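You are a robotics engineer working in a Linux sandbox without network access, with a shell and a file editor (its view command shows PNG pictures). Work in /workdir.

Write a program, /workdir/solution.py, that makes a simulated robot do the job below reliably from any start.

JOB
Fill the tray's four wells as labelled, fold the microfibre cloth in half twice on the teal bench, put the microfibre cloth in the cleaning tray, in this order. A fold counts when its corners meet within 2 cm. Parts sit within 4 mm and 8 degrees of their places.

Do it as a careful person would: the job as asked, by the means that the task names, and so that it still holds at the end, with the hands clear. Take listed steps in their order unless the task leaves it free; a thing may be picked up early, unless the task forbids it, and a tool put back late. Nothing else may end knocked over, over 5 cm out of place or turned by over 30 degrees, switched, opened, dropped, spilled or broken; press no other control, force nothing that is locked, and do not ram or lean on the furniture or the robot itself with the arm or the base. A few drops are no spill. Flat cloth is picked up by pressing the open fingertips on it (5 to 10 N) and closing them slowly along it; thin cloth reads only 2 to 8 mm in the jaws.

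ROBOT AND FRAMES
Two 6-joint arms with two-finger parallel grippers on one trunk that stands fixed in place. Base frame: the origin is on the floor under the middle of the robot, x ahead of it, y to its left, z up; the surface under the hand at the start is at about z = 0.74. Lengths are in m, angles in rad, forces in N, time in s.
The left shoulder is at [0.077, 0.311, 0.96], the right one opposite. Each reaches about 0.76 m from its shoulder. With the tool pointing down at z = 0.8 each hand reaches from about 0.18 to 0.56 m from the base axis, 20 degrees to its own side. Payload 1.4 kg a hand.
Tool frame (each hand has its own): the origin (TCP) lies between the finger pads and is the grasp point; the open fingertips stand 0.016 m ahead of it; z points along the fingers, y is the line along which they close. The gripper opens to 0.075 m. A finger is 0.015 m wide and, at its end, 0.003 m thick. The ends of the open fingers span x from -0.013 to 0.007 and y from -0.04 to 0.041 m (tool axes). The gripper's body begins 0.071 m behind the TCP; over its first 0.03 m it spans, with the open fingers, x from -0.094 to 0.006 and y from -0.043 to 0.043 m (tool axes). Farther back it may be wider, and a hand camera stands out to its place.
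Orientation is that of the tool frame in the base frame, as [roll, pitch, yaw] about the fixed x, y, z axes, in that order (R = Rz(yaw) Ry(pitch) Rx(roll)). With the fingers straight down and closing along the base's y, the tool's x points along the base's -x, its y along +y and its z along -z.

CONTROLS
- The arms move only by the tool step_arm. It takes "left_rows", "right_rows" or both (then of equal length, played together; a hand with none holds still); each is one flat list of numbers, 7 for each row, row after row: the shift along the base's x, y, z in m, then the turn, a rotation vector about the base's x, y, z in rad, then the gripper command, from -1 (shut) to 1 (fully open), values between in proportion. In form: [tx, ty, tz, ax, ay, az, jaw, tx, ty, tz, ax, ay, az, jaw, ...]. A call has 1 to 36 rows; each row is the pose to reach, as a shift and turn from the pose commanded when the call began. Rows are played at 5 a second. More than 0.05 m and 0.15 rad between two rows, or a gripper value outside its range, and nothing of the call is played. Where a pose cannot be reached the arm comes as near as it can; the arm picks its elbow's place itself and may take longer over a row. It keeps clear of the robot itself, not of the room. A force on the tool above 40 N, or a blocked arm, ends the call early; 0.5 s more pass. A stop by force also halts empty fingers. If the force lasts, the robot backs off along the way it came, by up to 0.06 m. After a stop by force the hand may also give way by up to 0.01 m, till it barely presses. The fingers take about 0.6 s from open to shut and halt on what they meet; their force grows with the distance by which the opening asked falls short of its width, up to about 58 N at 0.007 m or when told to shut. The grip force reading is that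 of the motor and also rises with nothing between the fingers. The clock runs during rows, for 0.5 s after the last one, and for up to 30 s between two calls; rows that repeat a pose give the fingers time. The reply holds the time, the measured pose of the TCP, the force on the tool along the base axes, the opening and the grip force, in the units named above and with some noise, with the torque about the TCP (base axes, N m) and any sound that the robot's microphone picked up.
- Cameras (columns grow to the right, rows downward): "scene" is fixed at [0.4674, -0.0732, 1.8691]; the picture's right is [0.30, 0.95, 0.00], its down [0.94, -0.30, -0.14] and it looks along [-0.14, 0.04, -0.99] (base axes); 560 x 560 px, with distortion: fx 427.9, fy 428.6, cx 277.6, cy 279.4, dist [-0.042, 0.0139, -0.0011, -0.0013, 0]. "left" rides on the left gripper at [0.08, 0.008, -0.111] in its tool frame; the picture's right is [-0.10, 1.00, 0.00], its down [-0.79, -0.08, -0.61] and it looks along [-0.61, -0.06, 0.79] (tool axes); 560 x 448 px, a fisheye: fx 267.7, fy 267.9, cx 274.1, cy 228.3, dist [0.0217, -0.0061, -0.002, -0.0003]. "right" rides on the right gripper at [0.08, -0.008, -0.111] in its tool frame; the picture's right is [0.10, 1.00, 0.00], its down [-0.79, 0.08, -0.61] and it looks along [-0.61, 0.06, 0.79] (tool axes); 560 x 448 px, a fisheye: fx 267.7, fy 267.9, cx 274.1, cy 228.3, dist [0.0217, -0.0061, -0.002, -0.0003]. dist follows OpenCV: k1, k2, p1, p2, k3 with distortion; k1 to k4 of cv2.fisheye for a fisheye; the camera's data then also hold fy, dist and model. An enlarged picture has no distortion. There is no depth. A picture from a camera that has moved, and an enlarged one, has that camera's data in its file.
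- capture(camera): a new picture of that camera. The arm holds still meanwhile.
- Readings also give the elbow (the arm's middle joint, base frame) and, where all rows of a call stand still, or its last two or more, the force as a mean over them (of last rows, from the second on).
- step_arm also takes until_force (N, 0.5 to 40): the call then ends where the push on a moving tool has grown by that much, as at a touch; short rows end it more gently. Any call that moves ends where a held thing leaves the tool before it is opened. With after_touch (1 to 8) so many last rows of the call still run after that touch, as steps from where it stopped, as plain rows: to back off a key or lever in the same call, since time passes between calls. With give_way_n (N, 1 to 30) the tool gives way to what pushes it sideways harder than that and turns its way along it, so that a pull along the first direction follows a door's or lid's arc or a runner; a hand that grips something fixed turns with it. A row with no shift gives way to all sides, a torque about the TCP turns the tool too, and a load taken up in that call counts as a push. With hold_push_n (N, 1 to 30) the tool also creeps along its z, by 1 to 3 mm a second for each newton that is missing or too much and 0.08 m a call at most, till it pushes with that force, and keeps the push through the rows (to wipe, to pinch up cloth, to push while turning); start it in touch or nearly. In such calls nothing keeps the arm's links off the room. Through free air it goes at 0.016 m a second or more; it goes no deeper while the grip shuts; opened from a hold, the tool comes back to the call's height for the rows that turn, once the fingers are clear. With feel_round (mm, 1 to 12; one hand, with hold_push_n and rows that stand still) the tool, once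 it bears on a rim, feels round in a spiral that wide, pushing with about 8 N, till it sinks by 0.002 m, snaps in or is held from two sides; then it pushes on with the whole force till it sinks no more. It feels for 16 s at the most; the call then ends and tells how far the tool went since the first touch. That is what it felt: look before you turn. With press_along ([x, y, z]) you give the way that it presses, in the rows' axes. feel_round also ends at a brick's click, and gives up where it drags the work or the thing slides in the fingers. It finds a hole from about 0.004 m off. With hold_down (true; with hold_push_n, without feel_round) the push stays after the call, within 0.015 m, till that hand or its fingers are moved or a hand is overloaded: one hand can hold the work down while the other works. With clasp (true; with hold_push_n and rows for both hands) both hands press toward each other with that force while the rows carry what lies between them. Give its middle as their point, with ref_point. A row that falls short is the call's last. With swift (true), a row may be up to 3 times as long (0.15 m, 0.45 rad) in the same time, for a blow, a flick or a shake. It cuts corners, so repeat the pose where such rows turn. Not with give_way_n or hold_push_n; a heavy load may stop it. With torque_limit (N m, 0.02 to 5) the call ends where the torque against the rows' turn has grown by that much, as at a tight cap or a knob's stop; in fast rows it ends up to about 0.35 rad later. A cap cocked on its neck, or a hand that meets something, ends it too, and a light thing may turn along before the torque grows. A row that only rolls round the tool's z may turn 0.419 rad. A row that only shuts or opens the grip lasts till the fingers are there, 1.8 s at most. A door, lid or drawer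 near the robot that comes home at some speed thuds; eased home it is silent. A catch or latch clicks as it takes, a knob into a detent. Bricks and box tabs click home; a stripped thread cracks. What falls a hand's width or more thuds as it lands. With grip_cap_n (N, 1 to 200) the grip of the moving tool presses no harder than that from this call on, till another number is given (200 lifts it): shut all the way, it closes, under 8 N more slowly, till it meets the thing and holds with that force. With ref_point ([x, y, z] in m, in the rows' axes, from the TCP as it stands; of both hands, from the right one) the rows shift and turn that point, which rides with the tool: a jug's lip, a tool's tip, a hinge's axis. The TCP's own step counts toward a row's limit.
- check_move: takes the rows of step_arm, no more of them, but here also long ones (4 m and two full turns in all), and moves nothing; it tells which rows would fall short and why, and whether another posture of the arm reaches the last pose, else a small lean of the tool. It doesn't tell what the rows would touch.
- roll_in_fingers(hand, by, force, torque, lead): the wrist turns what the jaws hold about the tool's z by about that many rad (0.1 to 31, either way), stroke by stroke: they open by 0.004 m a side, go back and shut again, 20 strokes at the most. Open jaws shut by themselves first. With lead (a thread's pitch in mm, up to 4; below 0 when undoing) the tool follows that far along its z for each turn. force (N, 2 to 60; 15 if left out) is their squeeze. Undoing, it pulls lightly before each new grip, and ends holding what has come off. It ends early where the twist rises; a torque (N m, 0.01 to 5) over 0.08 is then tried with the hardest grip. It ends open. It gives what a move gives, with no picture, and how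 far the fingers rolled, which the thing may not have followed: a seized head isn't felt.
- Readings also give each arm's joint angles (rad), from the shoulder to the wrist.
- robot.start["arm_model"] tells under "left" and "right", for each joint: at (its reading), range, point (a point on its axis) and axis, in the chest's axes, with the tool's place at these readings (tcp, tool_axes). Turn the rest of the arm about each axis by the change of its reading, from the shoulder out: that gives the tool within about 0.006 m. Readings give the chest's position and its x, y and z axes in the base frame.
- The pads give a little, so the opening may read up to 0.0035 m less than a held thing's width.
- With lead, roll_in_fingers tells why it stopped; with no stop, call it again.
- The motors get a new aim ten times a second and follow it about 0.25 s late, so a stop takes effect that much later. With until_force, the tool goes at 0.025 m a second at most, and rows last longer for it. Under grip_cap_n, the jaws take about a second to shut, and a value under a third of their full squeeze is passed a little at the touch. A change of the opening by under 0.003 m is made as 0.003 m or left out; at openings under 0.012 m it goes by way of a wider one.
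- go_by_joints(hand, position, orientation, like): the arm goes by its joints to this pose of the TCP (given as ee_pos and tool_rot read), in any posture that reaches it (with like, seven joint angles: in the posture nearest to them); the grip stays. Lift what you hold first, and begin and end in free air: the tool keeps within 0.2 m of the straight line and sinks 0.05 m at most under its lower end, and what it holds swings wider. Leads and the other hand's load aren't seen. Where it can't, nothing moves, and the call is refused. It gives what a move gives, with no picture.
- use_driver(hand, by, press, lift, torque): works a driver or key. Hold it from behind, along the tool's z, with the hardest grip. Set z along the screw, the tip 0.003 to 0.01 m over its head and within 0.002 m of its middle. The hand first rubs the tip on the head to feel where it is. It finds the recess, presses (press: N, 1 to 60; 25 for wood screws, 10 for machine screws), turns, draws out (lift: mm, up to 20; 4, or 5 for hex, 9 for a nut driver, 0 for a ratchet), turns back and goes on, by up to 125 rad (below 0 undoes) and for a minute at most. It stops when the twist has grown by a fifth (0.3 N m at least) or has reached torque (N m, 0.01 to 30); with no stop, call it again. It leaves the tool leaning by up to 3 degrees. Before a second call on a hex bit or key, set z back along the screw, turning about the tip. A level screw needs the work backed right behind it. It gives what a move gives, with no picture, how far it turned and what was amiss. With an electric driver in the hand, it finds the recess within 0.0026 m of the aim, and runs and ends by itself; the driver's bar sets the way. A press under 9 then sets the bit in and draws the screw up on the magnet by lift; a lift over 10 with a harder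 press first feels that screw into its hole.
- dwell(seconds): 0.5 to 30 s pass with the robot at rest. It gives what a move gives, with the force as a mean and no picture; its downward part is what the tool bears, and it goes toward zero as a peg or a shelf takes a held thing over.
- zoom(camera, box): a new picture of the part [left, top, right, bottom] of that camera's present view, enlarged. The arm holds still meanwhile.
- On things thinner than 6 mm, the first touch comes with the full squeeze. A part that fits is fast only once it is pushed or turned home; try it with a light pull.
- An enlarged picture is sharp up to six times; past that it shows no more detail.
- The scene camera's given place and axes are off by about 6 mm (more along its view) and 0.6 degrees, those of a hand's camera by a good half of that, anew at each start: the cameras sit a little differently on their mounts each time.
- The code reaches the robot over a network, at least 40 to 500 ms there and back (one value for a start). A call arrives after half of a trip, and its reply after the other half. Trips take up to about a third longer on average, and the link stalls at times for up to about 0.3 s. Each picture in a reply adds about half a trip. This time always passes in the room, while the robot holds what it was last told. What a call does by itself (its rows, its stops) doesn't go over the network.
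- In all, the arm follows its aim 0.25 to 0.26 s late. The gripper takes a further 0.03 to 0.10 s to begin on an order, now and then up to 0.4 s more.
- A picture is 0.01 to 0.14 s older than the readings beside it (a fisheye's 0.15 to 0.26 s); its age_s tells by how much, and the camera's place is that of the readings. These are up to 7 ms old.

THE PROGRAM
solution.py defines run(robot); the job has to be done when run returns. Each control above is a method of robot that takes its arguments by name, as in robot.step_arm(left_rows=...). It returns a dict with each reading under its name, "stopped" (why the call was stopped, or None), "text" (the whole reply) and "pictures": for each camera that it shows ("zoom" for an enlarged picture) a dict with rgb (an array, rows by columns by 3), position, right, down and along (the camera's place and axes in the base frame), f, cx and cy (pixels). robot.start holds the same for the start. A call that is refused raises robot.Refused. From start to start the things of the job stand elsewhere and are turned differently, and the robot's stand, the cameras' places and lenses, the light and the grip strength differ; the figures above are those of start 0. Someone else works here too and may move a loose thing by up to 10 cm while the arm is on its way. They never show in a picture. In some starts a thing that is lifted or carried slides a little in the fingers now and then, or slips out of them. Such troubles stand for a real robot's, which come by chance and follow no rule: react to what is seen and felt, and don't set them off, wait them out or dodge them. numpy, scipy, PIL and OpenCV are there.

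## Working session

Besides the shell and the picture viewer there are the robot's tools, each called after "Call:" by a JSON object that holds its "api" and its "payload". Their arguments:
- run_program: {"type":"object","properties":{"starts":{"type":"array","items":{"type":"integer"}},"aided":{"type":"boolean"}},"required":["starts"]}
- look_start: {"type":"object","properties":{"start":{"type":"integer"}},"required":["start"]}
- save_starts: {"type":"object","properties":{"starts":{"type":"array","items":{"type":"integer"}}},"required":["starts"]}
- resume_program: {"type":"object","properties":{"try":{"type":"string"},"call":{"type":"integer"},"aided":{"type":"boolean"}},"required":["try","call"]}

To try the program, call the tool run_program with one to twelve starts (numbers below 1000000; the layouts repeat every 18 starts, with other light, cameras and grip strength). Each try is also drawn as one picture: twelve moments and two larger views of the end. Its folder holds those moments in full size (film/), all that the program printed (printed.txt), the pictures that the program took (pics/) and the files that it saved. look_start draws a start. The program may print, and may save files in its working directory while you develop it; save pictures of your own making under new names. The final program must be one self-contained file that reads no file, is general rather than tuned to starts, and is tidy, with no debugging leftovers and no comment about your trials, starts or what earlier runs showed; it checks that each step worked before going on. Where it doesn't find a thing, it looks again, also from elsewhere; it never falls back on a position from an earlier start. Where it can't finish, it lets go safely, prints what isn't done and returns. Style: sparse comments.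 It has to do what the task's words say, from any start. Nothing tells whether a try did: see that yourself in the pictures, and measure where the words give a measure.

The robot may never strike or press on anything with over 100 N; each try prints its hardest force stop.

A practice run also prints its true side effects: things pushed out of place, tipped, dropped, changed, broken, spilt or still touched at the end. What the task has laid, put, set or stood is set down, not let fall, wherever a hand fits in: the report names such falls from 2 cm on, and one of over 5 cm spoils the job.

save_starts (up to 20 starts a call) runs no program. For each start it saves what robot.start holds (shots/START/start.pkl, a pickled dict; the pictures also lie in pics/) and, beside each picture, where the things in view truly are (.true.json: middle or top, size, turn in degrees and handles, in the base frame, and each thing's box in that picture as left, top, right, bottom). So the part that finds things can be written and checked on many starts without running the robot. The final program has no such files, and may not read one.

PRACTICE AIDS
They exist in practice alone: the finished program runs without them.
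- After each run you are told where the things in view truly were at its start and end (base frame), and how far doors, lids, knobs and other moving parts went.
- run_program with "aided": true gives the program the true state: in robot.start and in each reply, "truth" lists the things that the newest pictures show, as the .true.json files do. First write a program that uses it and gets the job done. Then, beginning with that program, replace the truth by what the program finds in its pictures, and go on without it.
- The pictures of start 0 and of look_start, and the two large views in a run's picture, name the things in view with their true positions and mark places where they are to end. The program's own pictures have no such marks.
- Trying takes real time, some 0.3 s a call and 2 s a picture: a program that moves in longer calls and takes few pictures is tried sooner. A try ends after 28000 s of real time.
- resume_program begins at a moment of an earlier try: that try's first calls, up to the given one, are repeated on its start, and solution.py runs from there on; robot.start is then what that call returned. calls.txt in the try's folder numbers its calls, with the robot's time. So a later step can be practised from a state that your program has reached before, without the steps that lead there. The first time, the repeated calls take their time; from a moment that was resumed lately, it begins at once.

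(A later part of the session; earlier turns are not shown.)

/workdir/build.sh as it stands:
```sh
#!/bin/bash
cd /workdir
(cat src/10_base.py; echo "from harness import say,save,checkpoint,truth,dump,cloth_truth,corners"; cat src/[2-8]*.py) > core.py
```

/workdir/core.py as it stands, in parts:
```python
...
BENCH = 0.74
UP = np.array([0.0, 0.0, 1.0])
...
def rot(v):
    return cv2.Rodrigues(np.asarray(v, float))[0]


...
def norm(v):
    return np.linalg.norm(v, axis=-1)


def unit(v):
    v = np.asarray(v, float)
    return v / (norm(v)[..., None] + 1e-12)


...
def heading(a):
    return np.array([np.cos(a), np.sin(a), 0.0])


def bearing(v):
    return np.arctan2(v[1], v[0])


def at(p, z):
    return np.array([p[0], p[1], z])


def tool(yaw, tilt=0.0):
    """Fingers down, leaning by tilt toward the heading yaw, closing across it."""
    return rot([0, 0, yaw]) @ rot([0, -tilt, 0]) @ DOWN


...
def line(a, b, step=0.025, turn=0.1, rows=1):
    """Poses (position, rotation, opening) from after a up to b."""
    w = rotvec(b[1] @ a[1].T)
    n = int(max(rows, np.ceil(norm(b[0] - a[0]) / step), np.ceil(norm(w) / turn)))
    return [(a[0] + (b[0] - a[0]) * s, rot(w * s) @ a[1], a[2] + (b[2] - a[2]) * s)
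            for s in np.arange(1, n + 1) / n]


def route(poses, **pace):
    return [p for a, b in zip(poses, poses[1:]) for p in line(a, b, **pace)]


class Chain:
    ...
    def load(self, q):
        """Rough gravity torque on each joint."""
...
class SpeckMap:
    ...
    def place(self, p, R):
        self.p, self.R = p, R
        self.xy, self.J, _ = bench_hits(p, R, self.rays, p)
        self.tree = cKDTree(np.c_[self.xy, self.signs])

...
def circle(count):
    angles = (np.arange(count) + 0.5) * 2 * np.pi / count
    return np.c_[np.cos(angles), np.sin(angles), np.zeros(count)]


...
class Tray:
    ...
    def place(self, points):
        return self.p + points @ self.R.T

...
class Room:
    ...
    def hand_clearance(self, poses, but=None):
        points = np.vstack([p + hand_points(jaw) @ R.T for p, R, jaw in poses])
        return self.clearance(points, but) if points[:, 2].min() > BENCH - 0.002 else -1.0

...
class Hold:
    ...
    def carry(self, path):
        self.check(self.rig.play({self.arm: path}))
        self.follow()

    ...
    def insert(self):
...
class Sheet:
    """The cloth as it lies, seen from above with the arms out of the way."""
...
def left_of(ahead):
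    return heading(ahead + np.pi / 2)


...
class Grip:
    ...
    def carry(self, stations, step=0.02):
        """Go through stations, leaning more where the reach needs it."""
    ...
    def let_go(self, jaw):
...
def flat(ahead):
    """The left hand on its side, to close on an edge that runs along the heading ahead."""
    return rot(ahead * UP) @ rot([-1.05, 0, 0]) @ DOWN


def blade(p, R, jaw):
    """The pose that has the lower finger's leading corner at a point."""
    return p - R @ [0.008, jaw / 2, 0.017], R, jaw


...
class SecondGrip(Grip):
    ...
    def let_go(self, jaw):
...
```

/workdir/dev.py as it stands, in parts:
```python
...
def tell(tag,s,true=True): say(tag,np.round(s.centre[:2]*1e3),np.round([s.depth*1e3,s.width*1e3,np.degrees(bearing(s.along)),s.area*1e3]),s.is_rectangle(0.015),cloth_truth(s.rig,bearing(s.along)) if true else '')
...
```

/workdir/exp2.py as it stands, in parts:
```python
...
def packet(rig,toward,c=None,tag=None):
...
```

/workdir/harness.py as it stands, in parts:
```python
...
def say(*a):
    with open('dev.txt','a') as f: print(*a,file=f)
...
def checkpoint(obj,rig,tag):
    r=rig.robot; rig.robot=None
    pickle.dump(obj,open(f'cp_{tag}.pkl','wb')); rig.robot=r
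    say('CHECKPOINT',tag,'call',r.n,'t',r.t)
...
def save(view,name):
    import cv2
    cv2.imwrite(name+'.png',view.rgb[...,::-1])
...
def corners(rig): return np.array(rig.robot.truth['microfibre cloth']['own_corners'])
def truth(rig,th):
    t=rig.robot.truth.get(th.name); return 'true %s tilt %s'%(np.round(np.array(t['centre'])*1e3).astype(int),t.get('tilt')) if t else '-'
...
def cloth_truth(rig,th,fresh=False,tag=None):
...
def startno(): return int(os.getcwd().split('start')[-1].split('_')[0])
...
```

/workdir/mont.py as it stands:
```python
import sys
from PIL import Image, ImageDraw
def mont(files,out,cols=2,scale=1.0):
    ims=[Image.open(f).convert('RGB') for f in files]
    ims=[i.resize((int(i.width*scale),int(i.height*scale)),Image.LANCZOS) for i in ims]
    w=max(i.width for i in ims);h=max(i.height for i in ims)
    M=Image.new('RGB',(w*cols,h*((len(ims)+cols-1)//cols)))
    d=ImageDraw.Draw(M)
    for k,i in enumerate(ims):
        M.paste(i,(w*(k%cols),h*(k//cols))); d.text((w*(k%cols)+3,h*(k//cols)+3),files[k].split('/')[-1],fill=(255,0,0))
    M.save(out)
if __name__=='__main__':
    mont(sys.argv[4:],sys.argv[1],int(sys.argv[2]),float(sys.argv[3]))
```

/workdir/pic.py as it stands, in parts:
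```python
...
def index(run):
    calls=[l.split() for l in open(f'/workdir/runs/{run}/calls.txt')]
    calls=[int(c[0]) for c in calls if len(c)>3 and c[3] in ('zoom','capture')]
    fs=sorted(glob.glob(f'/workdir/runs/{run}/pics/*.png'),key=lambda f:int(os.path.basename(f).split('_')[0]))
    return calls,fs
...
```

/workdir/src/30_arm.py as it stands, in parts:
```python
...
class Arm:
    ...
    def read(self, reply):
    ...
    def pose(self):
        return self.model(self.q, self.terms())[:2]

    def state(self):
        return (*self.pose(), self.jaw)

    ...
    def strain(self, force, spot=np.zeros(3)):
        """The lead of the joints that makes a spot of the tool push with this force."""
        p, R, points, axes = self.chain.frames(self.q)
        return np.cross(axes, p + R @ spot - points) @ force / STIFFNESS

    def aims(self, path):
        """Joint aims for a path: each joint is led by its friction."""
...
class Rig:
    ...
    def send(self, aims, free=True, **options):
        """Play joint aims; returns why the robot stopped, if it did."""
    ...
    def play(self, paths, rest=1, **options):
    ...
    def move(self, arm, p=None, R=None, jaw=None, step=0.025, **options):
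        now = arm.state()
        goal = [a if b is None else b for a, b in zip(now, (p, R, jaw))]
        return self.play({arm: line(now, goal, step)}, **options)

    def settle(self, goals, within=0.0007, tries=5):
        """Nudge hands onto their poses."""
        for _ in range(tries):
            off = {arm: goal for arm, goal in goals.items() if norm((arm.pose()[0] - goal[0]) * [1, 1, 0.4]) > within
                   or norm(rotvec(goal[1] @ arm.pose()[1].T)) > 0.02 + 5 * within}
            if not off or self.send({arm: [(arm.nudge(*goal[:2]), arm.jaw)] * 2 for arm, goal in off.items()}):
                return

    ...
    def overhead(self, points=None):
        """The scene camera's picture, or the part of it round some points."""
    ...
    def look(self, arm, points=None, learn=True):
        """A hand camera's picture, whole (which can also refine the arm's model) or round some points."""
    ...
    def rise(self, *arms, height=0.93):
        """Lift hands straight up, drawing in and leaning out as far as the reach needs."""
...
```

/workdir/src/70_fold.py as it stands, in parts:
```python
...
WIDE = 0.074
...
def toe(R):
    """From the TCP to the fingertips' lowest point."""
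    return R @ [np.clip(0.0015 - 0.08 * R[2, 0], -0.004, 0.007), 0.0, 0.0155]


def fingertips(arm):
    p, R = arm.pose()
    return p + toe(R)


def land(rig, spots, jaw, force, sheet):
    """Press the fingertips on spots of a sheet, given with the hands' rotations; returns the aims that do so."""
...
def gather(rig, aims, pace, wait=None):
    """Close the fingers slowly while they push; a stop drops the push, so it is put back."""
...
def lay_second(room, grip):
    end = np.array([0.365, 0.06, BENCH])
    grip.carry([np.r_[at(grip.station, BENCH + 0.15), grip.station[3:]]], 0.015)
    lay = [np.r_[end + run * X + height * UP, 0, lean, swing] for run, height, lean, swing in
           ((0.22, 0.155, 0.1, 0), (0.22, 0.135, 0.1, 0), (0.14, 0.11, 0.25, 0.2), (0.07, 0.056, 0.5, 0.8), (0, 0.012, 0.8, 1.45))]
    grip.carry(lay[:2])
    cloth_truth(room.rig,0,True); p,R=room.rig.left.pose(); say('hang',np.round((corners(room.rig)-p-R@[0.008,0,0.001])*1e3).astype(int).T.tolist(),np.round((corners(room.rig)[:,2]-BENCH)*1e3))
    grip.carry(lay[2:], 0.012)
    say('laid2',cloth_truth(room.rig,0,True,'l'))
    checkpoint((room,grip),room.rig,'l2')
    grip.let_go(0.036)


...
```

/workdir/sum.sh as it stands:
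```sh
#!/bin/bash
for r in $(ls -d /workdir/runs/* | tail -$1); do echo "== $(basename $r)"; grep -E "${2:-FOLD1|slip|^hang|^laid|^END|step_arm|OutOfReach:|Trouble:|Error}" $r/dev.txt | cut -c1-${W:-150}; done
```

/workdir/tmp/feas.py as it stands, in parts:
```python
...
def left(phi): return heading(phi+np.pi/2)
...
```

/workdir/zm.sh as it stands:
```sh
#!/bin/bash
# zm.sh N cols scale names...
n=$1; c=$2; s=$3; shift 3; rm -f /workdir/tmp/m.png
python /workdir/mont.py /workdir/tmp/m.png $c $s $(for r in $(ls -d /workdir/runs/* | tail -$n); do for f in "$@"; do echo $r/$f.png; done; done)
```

```bash
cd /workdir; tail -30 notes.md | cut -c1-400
```

```text
(no output)
```

```bash
cd /workdir
grep -H -E "^ahead|CHECKPOINT (g2|l2)" runs/149_*/dev.txt runs/150_*/dev.txt | sed 's/runs.//; s/.dev.txt//' | awk '{printf "%s | ", $0} NR%3==0{print ""}'; python mont.py tmp/m.png 3 0.7 runs/150_start307/l.png runs/150_start318/l.png runs/150_start332/l.png runs/150_start334/l.png runs/149_start319/l.png runs/149_start321/l.png
```

```text
149_start307:ahead -22 turn -10 | 149_start307:CHECKPOINT g2 call 118 t 226.6 | 149_start307:CHECKPOINT l2 call 122 t 238.8 | 
149_start310:ahead -20 turn -6 | 149_start310:CHECKPOINT g2 call 99 t 230.5 | 149_start310:CHECKPOINT l2 call 103 t 244.2 | 
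149_start318:ahead -13 turn -11 | 149_start318:CHECKPOINT g2 call 123 t 227.1 | 149_start318:CHECKPOINT l2 call 128 t 243.8 | 
149_start319:ahead -23 turn -11 | 149_start319:CHECKPOINT g2 call 104 t 198.5 | 149_start319:CHECKPOINT l2 call 108 t 210.8 | 
149_start320:ahead -20 turn -12 | 149_start320:CHECKPOINT g2 call 102 t 216.1 | 149_start320:CHECKPOINT l2 call 106 t 229.1 | 
149_start321:ahead -20 turn -11 | 149_start321:CHECKPOINT g2 call 118 t 271.6 | 149_start321:CHECKPOINT l2 call 122 t 285.0 | 
149_start324:ahead -22 turn -11 | 149_start324:CHECKPOINT g2 call 105 t 189.5 | 149_start324:CHECKPOINT l2 call 109 t 201.2 | 
149_start332:ahead -21 turn -6 | 149_start332:CHECKPOINT g2 call 96 t 210.2 | 149_start332:CHECKPOINT l2 call 100 t 223.6 | 
150_start307:ahead -25 turn -8 | 150_start307:CHECKPOINT g2 call 117 t 232.3 | 150_start307:CHECKPOINT l2 call 122 t 244.0 | 
150_start310:ahead -20 turn -3 | 150_start318:ahead -30 turn -8 | 150_start318:CHECKPOINT g2 call 119 t 226.0 | 
150_start318:CHECKPOINT l2 call 124 t 238.3 | 150_start320:ahead -27 turn -5 | 150_start320:CHECKPOINT g2 call 98 t 222.8 | 
150_start320:CHECKPOINT l2 call 103 t 235.3 | 150_start332:ahead -21 turn -5 | 150_start332:CHECKPOINT g2 call 98 t 222.9 | 
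150_start332:CHECKPOINT l2 call 103 t 236.0 | 150_start334:ahead -23 turn -7 | 150_start334:CHECKPOINT g2 call 118 t 250.2 | 
150_start334:CHECKPOINT l2 call 123 t 262.9 | 
```

View /workdir/tmp/m.png

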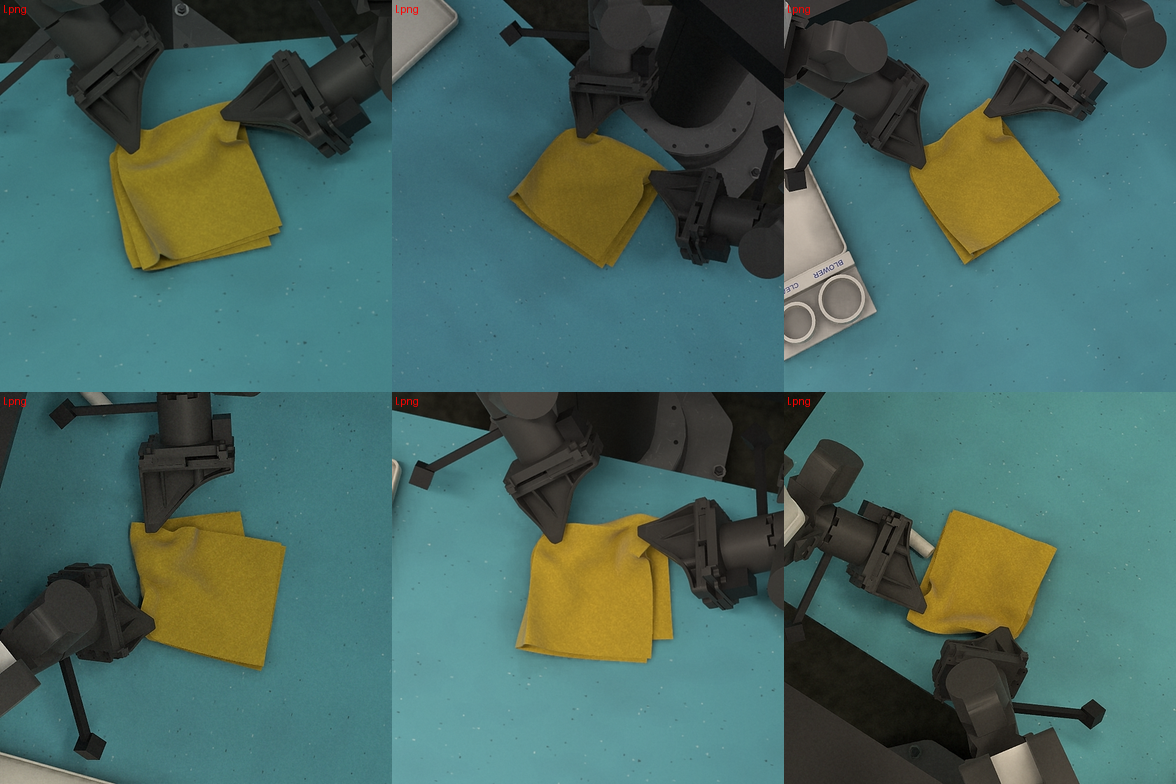

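```bash
cd /workdir; cat > solution.py <<'E'
import sys; sys.path.insert(0,'/workdir')
from dev import *
def lay(room, grip):
    end = np.array([0.365, 0.06, BENCH])
    grip.carry([np.r_[at(grip.station, BENCH + 0.15), grip.station[3:]]], 0.015)
    keys = [np.r_[end + run * X + height * UP, 0, lean, swing] for run, height, lean, swing in
           ((0.22, 0.15, 0.1, 0), (0.22, 0.118, 0.1, 0), (0.17, 0.1, 0.2, 0.1), (0.1, 0.055, 0.45, 0.7), (0.04, 0.018, 0.75, 1.35), (0, 0.012, 0.8, 1.45))]
    grip.carry(keys[:2]); grip.carry(keys[2:], 0.012)
    say('laid2',cloth_truth(room.rig,0,True,'l'))
def shot(rig,tag):
    C=corners(rig); save(rig.overhead(at(C.mean(0),0.745)+0.06*circle(4)),'k'+tag); save(rig.look(rig.left,learn=False),'h'+tag)
    say(tag,round(rig.left.opening*1e3,1),cloth_truth(rig,0.15))
def square(room,grip):
    rig,arm=room.rig,room.rig.left
    shot(rig,'0')
    C=corners(rig); top=C[[1,2]].mean(0)
    p,R=arm.pose(); tip=p+R@[0.008,0,0.017]
    way=unit(at(top-(tip+0.016*left_of(bearing(-np.cross(R[:,2],UP))+np.pi)),0)); ahead=bearing(way); out=left_of(ahead)
    R1=flat(ahead+0.1); J=0.03
    a=at(tip-0.008*out+0.015*way,BENCH+0.008); b=at(top-0.05*way-0.024*out,BENCH+0.007)
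    say('ahead',np.degrees(ahead),'tip',tip)
    rig.play({arm:line(arm.state(),blade(tip,R,J),rows=4)+route([blade(tip,R,J),blade(a,R1,J),blade(b,R1,J)],step=0.008)})
    shot(rig,'1')
    for _ in range(3):
        jaw=arm.opening
        if not rig.play({arm:[blade(b,R1,jaw*max(0,1-k/5)) for k in range(1,8)]},free=False): break
    shot(rig,'2')
    rig.move(arm,*blade(b+0.015*UP-0.025*way,R1,0.0),step=0.008)
    shot(rig,'3')
    rig.move(arm,*blade(b,R1,0.0),step=0.008)
    rig.overhead(); C=corners(rig); d=at(C[[0,3]].mean(0)-C[[1,2]].mean(0),0)-0.002*way
    rig.move(arm,*blade(b+d,R1,0.0),step=0.006); rig.settle({arm:blade(b+d,R1,0.0)},0.001,2)
    shot(rig,'4')
    grip.station[3]=ahead+0.1
    grip.let_go(0.036)
    shot(rig,'5')
@guarded
def run(robot):
    room,strip,grip=load(robot,'150' if startno()!=319 else '149','g2')
    lay(room,grip); square(room,grip)
    s=Sheet(room.rig); save(s.view,'e'); tell('END',s); checkpoint((room,s),room.rig,'f2')
E
./build.sh; python -c "import solution"
```

```text
(no output)
```

Call:
{"api": "resume_program", "payload": {"try": "150_start307", "call": 117, "aided": true}}

```text
start 307: the program ran to its end; ended at 276 s after 30 calls; force stops 0; side effects: ct blower on the floor; ct bottle on the floor; ct brush on the floor; ct bottle was dropped, not set down; ct blower was dropped, not set down; picture: runs/151_start307/film.png
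truly, at the start (base frame, m): air blower middle [0.397, 0.367, 0.792], turned -165.0 degrees; screen cleaner middle [0.509, 0.387, 0.794], turned -177.0 degrees; dust brush middle [0.598, 0.407, 0.781], turned 33.0 degrees; swab tube middle [0.481, 0.241, 0.779], turned -53.0 degrees; microfibre cloth middle [0.521, 0.056, 0.742], its own corners [[0.339, 0.185, 0.741], [0.389, -0.124, 0.741], [0.703, -0.069, 0.741], [0.652, 0.231, 0.741]], 99% lying open; teal bench top [0.598, -0.275, 0.74], turned -90.0 degrees; tray top [0.413, -0.265, 0.744], turned -90.0 degrees; cleaning tray middle [0.45, -0.265, 0.754], turned -90.0 degrees
truly, at the end (base frame, m): swab tube middle [0.503, 0.358, 0.749], turned 6.0 degrees; microfibre cloth middle [0.408, 0.074, 0.746], its own corners [[0.478, 0.147, 0.743], [0.498, 0.14, 0.741], [0.465, 0.165, 0.741], [0.468, 0.149, 0.741]], 27% lying open; teal bench top [0.598, -0.275, 0.74], turned -90.0 degrees; tray top [0.413, -0.265, 0.744], turned -90.0 degrees; bridge bar middle [0.314, -0.665, 0.745], turned -90.0 degrees; thumb nut middle [0.37, -0.665, 0.747], turned 0.0 degrees; white phone middle [0.383, -0.54, 0.745], turned -90.0 degrees; thumb nut middle [0.428, -0.665, 0.747], turned 0.0 degrees; pressure plate middle [0.383, -0.79, 0.748], turned -90.0 degrees
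```

Call:
{"api": "resume_program", "payload": {"try": "149_start319", "call": 104, "aided": true}}

```text
start 319: the program ran to its end; ended at 243 s after 30 calls; force stops 0; side effects: ct blower on the floor; picture: runs/152_start319/film.png
truly, at the start (base frame, m): air blower middle [0.428, 0.336, 0.792], turned -25.0 degrees; screen cleaner middle [0.496, 0.273, 0.794], turned 86.0 degrees; dust brush middle [0.635, 0.372, 0.781], turned 60.0 degrees; swab tube middle [0.427, 0.242, 0.779], turned -82.0 degrees; microfibre cloth middle [0.448, 0.062, 0.742], its own corners [[0.271, 0.198, 0.741], [0.309, -0.113, 0.741], [0.625, -0.07, 0.741], [0.585, 0.232, 0.741]], 99% lying open; teal bench top [0.598, -0.275, 0.74], turned -90.0 degrees; tray top [0.413, -0.265, 0.744], turned -90.0 degrees; cleaning tray middle [0.45, -0.265, 0.754], turned -90.0 degrees
truly, at the end (base frame, m): air blower middle [0.303, 1.302, 0.021], turned -11.0 degrees; screen cleaner middle [0.555, 0.462, 0.757], turned -57.0 degrees; dust brush middle [0.635, 0.372, 0.781], turned 60.0 degrees; swab tube middle [0.378, 0.299, 0.749], turned -40.0 degrees; microfibre cloth middle [0.39, 0.07, 0.748], its own corners [[0.426, 0.171, 0.742], [0.459, 0.152, 0.742], [0.437, 0.162, 0.745], [0.423, 0.16, 0.741]], 26% lying open; teal bench top [0.598, -0.275, 0.74], turned -90.0 degrees; tray top [0.413, -0.265, 0.744], turned -90.0 degrees; bridge bar middle [0.314, -0.665, 0.745], turned -90.0 degrees; thumb nut middle [0.37, -0.665, 0.747], turned 0.0 degrees; white phone middle [0.383, -0.54, 0.745], turned -90.0 degrees; thumb nut middle [0.428, -0.665, 0.747], turned 0.0 degrees; pressure plate middle [0.383, -0.79, 0.748], turned -90.0 degrees
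```

```bash
cd /workdir; W=170 ./sum.sh 2 "."; ./zm.sh 2 6 0.45 k0 k1 k2 k3 k4 k5 h0 h1 h2 h3 h4 e
```

```text
== 151_start307
laid2 max 14 pairs 12 10 along [ 5  5 -5 -7] across [-5  2  5 -1] up [3 4 6 1] mid [468 150]
0 2.8 max 14 pairs 12 10 along [ 5  6 -4 -7] across [-6  1  5  0] up [3 4 6 1] mid [468 150]
ahead 24.071441629966593 tip [0.3318 0.1102 0.7547]
1 30.4 max 43 pairs 13 13 along [ -6  15   8 -17] across [  6 -15  -5  14] up [3 1 4 1] mid [500 122]
2 2.4 max 50 pairs 14 29 along [ -5  19   2 -17] across [  6 -22   1  14] up [2 1 8 1] mid [499 122]
3 2.4 max 36 pairs 13 36 along [  4  16 -14  -7] across [  0 -15   6   8] up [2 1 3 1] mid [487 127]
4 2.4 max 33 pairs 11 33 along [  1  18  -9 -10] across [ -2 -10   9   3] up [3 1 1 1] mid [477 145]
5 15.7 max 41 pairs 10 41 along [  0  19 -10  -9] across [ -3 -13  16   0] up [3 1 1 1] mid [477 150]
END [404.  70.] [172. 139.  -1.  26.] False max 41 pairs 10 41 along [  1  21 -12  -9] across [ -3 -10  15  -1] up [3 1 1 1] mid [477 150]
CHECKPOINT f2 call 30 t 275.5
== 152_start319
laid2 max 38 pairs 12  7 along [-13  19  12 -17] across [13 -8 -7  1] up [2 1 2 1] mid [447 162]
0 2.3 max 38 pairs 12  7 along [-11  17  11 -17] across [ 15 -10  -8   4] up [2 1 2 1] mid [447 162]
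ahead 24.84695723897665 tip [0.3275 0.1095 0.7632]
1 30.1 max 45 pairs 11  2 along [-14  17  17 -20] across [ 18 -12 -14   8] up [2 1 3 1] mid [453 153]
2 0.7 max 45 pairs 11  3 along [-14  17  17 -20] across [ 18 -12 -15   8] up [2 1 3 1] mid [453 153]
3 0.7 max 43 pairs 10  4 along [-14  18  14 -19] across [ 17 -12 -13   8] up [2 1 3 1] mid [452 153]
4 0.7 max 38 pairs 10 24 along [ -8  21   0 -13] across [ 12 -13  -1   2] up [3 2 5 1] mid [437 161]
5 16.3 max 38 pairs 11 24 along [ -9  21   1 -13] across [ 11 -13   1   1] up [2 2 5 1] mid [436 161]
END [393.  66.] [162. 142.  13.  25.] True max 38 pairs 11 24 along [ -8  20   1 -13] across [ 12 -14   1   2] up [2 2 5 1] mid [436 161]
CHECKPOINT f2 call 30 t 242.2
```

View /workdir/tmp/m.png

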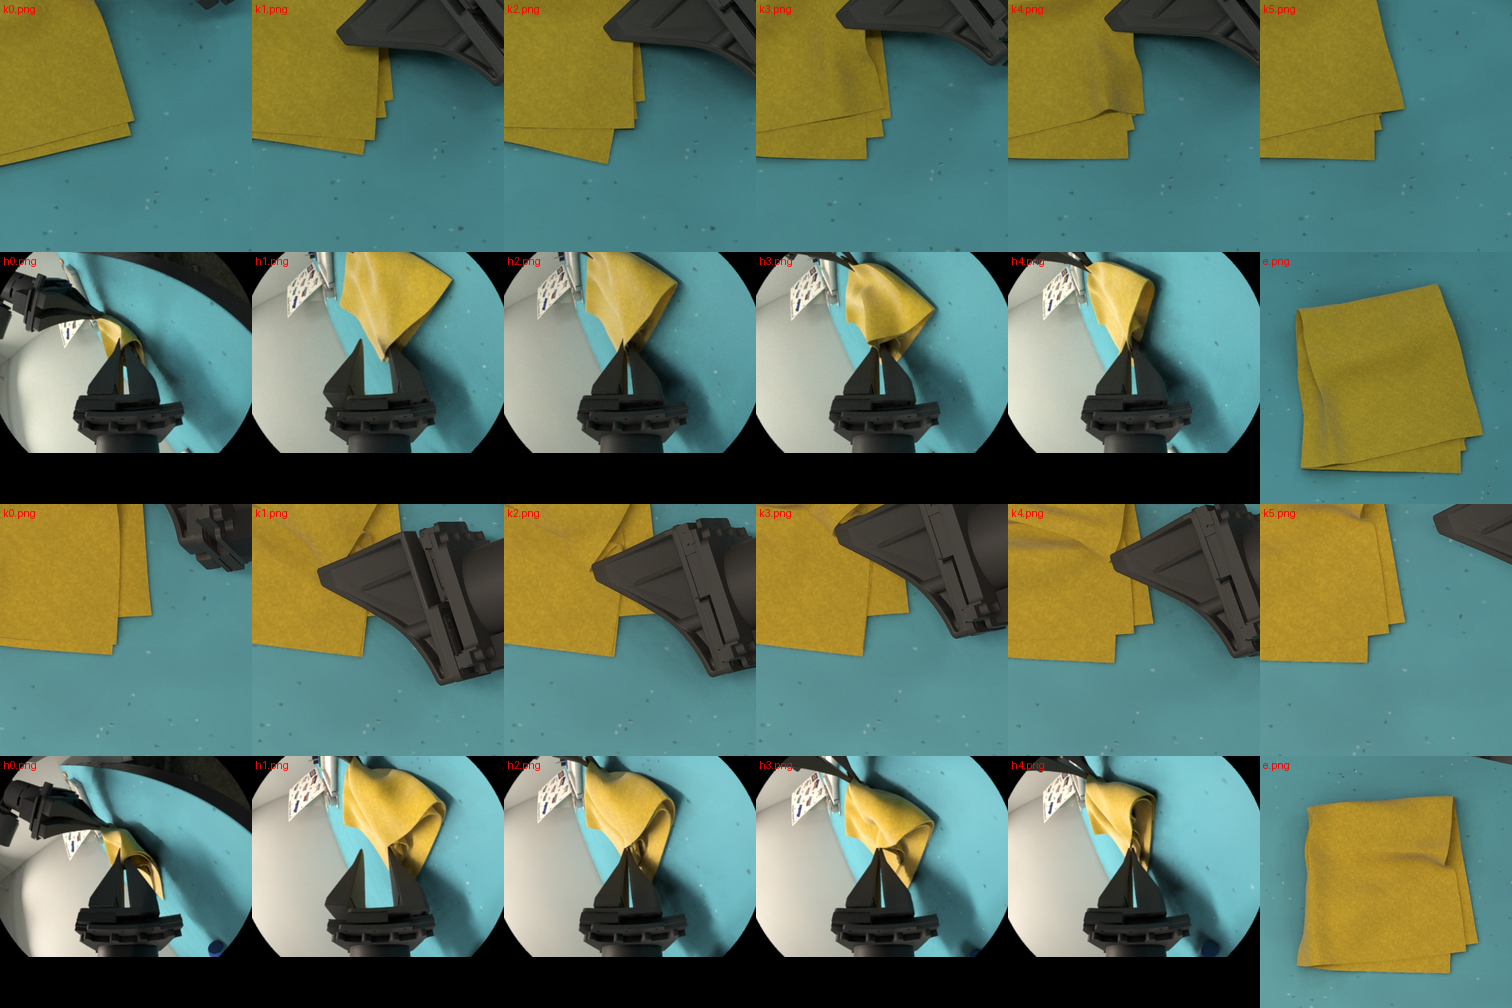

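```bash
cd /workdir
python - <<'E'
import re
s=open('src/70_fold.py').read()
a=s.index("    lay = [np.r_[end + run * X"); b=s.index("    grip.carry(lay[:2])")
s=s[:a]+'''    lay = [np.r_[end + run * X + height * UP, 0, lean, swing] for run, height, lean, swing in
           ((0.22, 0.15, 0.1, 0), (0.22, 0.118, 0.1, 0), (0.17, 0.1, 0.2, 0.1), (0.1, 0.055, 0.45, 0.7),
            (0.04, 0.018, 0.75, 1.35), (0, 0.012, 0.8, 1.45))]
'''+s[b:]
open('src/70_fold.py','w').write(s)
E
./build.sh
cat > exp.py <<'E'
from dev import *
def shot(rig,tag):
    rig.overhead(); C=corners(rig); save(rig.overhead(at(C.mean(0),0.745)+0.06*circle(4)),'k'+tag)
    say(tag,cloth_truth(rig,0.15))
def rel(rig,tag,pic=None):
    cloth_truth(rig,0,True,pic); C=corners(rig); c=np.array(rig.robot.truth['microfibre cloth']['centre'])
    say(tag,'open %.1f'%(rig.right.opening*1e3),'hd %d'%np.degrees(bearing(C.mean(0)-c)),cloth_truth(rig,bearing(C.mean(0)-c)-0.73))
def tug(room,packet,spot,shift,force=4):
    rig,arm=room.rig,room.rig.left
    land(rig,{arm:(spot,tool(bearing(packet.along),0.3))},0.0,force,packet)
    save(rig.look(arm,spot+0.03*circle(4)),'u1')
    p,R=arm.pose(); path=arm.aims(line((p,R,0.0),(p+shift+0.004*unit(shift),R,0.0),0.004)); push=arm.strain(-force*UP)
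    rig.send({arm:[(a+push,0.0) for a,_ in path+path[-1:]*2]},free=False)
    say('tug',np.round(shift*1e3),np.round((arm.pose()[0]-p)*1e3,1)); save(rig.look(arm,spot+0.03*circle(4)),'u2')
    rig.rise(arm)
def tow(room,packet,mode):
    rig,arm,tray=room.rig,room.rig.right,room.tray
    ahead=bearing(packet.along); off=(packet.points-packet.centre)@np.array([packet.along,packet.across]).T
    if mode=='nose':
        spot=packet.centre+(off[np.abs(off[:,1])<0.04,0].min()+0.022)*packet.along; yaw=ahead; L=0.11
        keys=[(-0.037,0.135,0.042),(-0.037,0.06,0.04),(-0.037,-0.02,0.02),(-0.037,-0.062,0.008)]
    else:
        diag=unit(packet.corners[3]-packet.corners[1]); spot=packet.points[(packet.points@diag).argmin()]
        O=packet.centre-packet.depth/2*packet.along-packet.width/2*packet.across
        spot=O+0.036*diag; yaw=bearing(diag); L=0.12
        keys=[(-0.105,0.145,0.042),(-0.1,0.07,0.042),(-0.05,-0.025,0.035),(0.025,-0.062,0.01)]
    spot=at(spot,BENCH+(0.003 if mode=='nose' else 0.001))
    gather(rig,land(rig,{arm:(spot,tool(yaw,0.15))},WIDE if mode!='nose' else 0.06,9,packet),0.008)
    rel(rig,'took','t0')
    start,R=fingertips(arm),arm.pose()[1]
    stations=[start,start+0.022*UP-0.012*heading(yaw)]+[tray.place(np.array(k)) for k in keys]
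    pts=[p for p,_,_ in route([(s,R,0) for s in stations],step=0.008)]
    tail=at(start,0)+L*heading(yaw); path=[]
    for p in pts:
        way=unit(tail-at(p,0)); tail=at(p,0)+L*way
        turn=min(bearing(way),bearing(p-arm.shoulder)+1.9); Q=rot(0.15*np.cross(unit(at(p-arm.shoulder,0)),UP))@tool(turn,0)
        path.append((p-toe(Q),Q,0.0))
    say('final heading',np.degrees(bearing(way)),'clear',room.hand_clearance(path[-12:]))
    n=len(path); i=next(i for i,p in enumerate(pts) if norm(p-stations[2])<1e-6)+1; j=next(i for i,p in enumerate(pts) if norm(p-stations[4])<1e-6)+1
    for k,part in enumerate((path[:i],path[i:j],path[j:])):
        stop=rig.play({arm:part}); rel(rig,'tow%d %s'%(k,stop),'t%d'%(k+1))
    p,R=arm.pose(); rig.play({arm:line(arm.state(),(p,R,0.035),rows=4)},rest=2); rig.play({arm:line((p,R,0.035),(p+0.08*UP,R,0.035),0.01)})
    s=Sheet(rig); save(s.view,'t4'); rel(rig,'TRAY')
E
cat > solution.py <<'E'
import sys; sys.path.insert(0,'/workdir')
from exp import *
@guarded
def run(robot):
    room,strip,grip=load(robot,'150' if startno()!=319 else '149','g2'); rig=room.rig
    lay_second(room,grip)
    s=Sheet(rig); save(s.view,'e'); tell('END',s); shot(rig,'0')
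    C=corners(rig)
    if startno()==307:
        tug(room,s,at(C[1]-0.004*s.along-0.015*s.across,BENCH+0.004),0.012*s.along-0.005*s.across)
    else:
        tug(room,s,at(C[1]-0.004*s.along-0.012*s.across,BENCH+0.0013),at(C[0]-C[1],0))
    s=Sheet(rig); shot(rig,'1'); rel(rig,'before')
    tow(room,s,'nose' if startno()==307 else 'O')
E
python -c "import solution"
```

```text
(no output)
```

Call:
{"api": "resume_program", "payload": {"try": "150_start307", "call": 117, "aided": true}}

```text
start 307: the program ran to its end; ended at 331 s after 52 calls; force stops 0; side effects: ct blower on the floor; ct bottle on the floor; ct brush on the floor; ct bottle was dropped, not set down; ct blower was dropped, not set down; picture: runs/153_start307/film.png
truly, at the start (base frame, m): air blower middle [0.397, 0.367, 0.792], turned -165.0 degrees; screen cleaner middle [0.509, 0.387, 0.794], turned -177.0 degrees; dust brush middle [0.598, 0.407, 0.781], turned 33.0 degrees; swab tube middle [0.481, 0.241, 0.779], turned -53.0 degrees; microfibre cloth middle [0.521, 0.056, 0.742], its own corners [[0.339, 0.185, 0.741], [0.389, -0.124, 0.741], [0.703, -0.069, 0.741], [0.652, 0.231, 0.741]], 99% lying open; teal bench top [0.598, -0.275, 0.74], turned -90.0 degrees; tray top [0.413, -0.265, 0.744], turned -90.0 degrees; cleaning tray middle [0.45, -0.265, 0.754], turned -90.0 degrees
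truly, at the end (base frame, m): swab tube middle [0.503, 0.358, 0.749], turned 6.0 degrees; microfibre cloth middle [0.416, -0.237, 0.753], its own corners [[0.344, -0.166, 0.755], [0.337, -0.169, 0.754], [0.35, -0.182, 0.751], [0.343, -0.171, 0.745]], 23% lying open; teal bench top [0.598, -0.275, 0.74], turned -90.0 degrees; tray top [0.413, -0.265, 0.744], turned -90.0 degrees; bridge bar middle [0.314, -0.665, 0.745], turned -90.0 degrees; thumb nut middle [0.37, -0.665, 0.747], turned 0.0 degrees; white phone middle [0.383, -0.54, 0.745], turned -90.0 degrees; thumb nut middle [0.428, -0.665, 0.747], turned 0.0 degrees; pressure plate middle [0.383, -0.79, 0.748], turned -90.0 degrees
```

Call:
{"api": "resume_program", "payload": {"try": "149_start319", "call": 104, "aided": true}}

```text
start 319: the program ran to its end; ended at 311 s after 51 calls; force stops 0; side effects: ct blower on the floor; picture: runs/154_start319/film.png
truly, at the start (base frame, m): air blower middle [0.428, 0.336, 0.792], turned -25.0 degrees; screen cleaner middle [0.496, 0.273, 0.794], turned 86.0 degrees; dust brush middle [0.635, 0.372, 0.781], turned 60.0 degrees; swab tube middle [0.427, 0.242, 0.779], turned -82.0 degrees; microfibre cloth middle [0.448, 0.062, 0.742], its own corners [[0.271, 0.198, 0.741], [0.309, -0.113, 0.741], [0.625, -0.07, 0.741], [0.585, 0.232, 0.741]], 99% lying open; teal bench top [0.598, -0.275, 0.74], turned -90.0 degrees; tray top [0.413, -0.265, 0.744], turned -90.0 degrees; cleaning tray middle [0.45, -0.265, 0.754], turned -90.0 degrees
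truly, at the end (base frame, m): air blower middle [0.303, 1.302, 0.021], turned -11.0 degrees; screen cleaner middle [0.555, 0.462, 0.757], turned -57.0 degrees; dust brush middle [0.635, 0.372, 0.781], turned 60.0 degrees; swab tube middle [0.378, 0.299, 0.749], turned -40.0 degrees; microfibre cloth middle [0.428, -0.272, 0.755], its own corners [[0.345, -0.207, 0.746], [0.399, -0.173, 0.745], [0.397, -0.176, 0.747], [0.337, -0.216, 0.745]], 22% lying open; teal bench top [0.598, -0.275, 0.74], turned -90.0 degrees; tray top [0.413, -0.265, 0.744], turned -90.0 degrees; bridge bar middle [0.314, -0.665, 0.745], turned -90.0 degrees; thumb nut middle [0.37, -0.665, 0.747], turned 0.0 degrees; white phone middle [0.383, -0.54, 0.745], turned -90.0 degrees; thumb nut middle [0.428, -0.665, 0.747], turned 0.0 degrees; pressure plate middle [0.383, -0.79, 0.748], turned -90.0 degrees
```

```bash
cd /workdir; W=170 ./sum.sh 2 "."; ./zm.sh 2 5 0.5 k0 u1 u2 k1 e t0 t1 t2 t3 t4
```

```text
== 153_start307
hang [[-3, 44, 70, -19], [1, 15, 16, 7], [-160, -131, -112, -152]] [ 7. 36. 55. 15.]
laid2 max 15 pairs 11 10 along [ 5  5 -5 -6] across [-6  2  6 -2] up [3 4 6 1] mid [468 150]
CHECKPOINT l2 call 5 t 244.0
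END [395.  73.] [158. 141.   6.  24.] False max 15 pairs 11 10 along [ 5  5 -5 -5] across [-6  2  6 -2] up [3 4 6 1] mid [464 154]
0 max 15 pairs 11 10 along [ 5  5 -4 -6] across [-6  2  6 -2] up [3 4 6 1] mid [464 154]
landed [-1.1  1.4 -1.4]
tug [12. -4. -0.] [ 1.3 -0.4 -0.2]
1 max 15 pairs 11 10 along [ 4  6 -4 -6] across [-6  1  7 -2] up [3 4 6 1] mid [464 154]
before open 36.4 hd 54 max 15 pairs 11 10 along [ 4  6 -3 -6] across [-7  1  7 -1] up [3 4 6 1] mid [464 154]
landed [-1.1  0.2  1.6]
   [37 step_arm t=297.8] ['stopped in row 5 (right hand): the held thing left the tool; the commanded pose is now the measured one']
took open 8.0 hd 54 max 24 pairs 11 19 along [  7   6 -10  -3] across [-7  0 10 -2] up [3 4 6 1] mid [459 154]
final heading 90.56777662410758 clear -0.02156260008561288
tow0 None open 3.2 hd 142 max 25 pairs 10 19 along [  8   5 -13  -1] across [-6  0  8 -2] up [3 4 5 1] mid [338 -13]
tow1 None open 3.2 hd 143 max 27 pairs  9 21 along [  6   4 -11   1] across [-7  1  9 -3] up [28 27 14 21] mid [ 340 -169]
tow2 None open 3.5 hd 141 max 25 pairs 11 19 along [  6   4 -14   3] across [-6  2  8 -4] up [16 14  9  5] mid [ 340 -175]
TRAY open 35.3 hd 138 max 18 pairs 11 18 along [  6   4 -11   1] across [-1  6 -5  0] up [15 14 11  5] mid [ 344 -172]
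== 154_start319
hang [[-25, 10, 30, -28], [26, 1, -1, 22], [-138, -145, -130, -135]] [36. 29. 44. 39.]
laid2 max 43 pairs  9 22 along [-10   8  18 -15] across [ 17 -23  -3   9] up [3 1 2 1] mid [446 153]
CHECKPOINT l2 call 5 t 211.3
END [383.  72.] [148. 154.  18.  25.] False max 47 pairs  9 21 along [ -8   4  17 -13] across [ 21 -25  -9  13] up [2 1 1 1] mid [442 153]
0 max 47 pairs  9 21 along [-11   8  19 -15] across [ 19 -24  -6  11] up [2 1 1 1] mid [442 153]
landed [0.1 0.6 0.7]
tug [-25.  40.   0.] [-20.1  33.3   1. ]
1 max 43 pairs 10 21 along [-14  13  18 -17] across [ 15 -20   1   5] up [3 1 2 1] mid [412 182]
before open 36.6 hd 74 max 43 pairs 10 21 along [ -7   4  17 -13] across [ 19 -23  -7  11] up [3 1 2 1] mid [412 182]
landed [ 0.1 -1.   2.5]
   [36 step_arm t=267.8] ['stopped in row 7 (right hand): the held thing left the tool; the commanded pose is now the measured one']
took open 3.9 hd 76 max 52 pairs 10 26 along [ -9   4  19 -14] across [ 24 -27 -13  15] up [ 2  1 17  1] mid [405 177]
final heading 127.64650897120019 clear -0.019557095848146973
tow0 None open 3.9 hd 82 max 51 pairs  9 21 along [ -9   4  19 -14] across [ 23 -26 -12  15] up [2 1 2 1] mid [365  34]
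tow1 None open 3.7 hd 109 max 51 pairs  6 19 along [-12  12  15 -16] across [ 20 -23 -16  19] up [33 19 36 28] mid [ 351 -152]
tow2 None open 3.7 hd 127 max 76 pairs 12  5 along [-15  21  19 -25] across [ 23 -29 -26  32] up [6 5 9 5] mid [ 370 -193]
TRAY open 34.7 hd 126 max 75 pairs 12  4 along [-16  23  19 -26] across [ 23 -28 -26  30] up [6 5 7 5] mid [ 370 -193]
```

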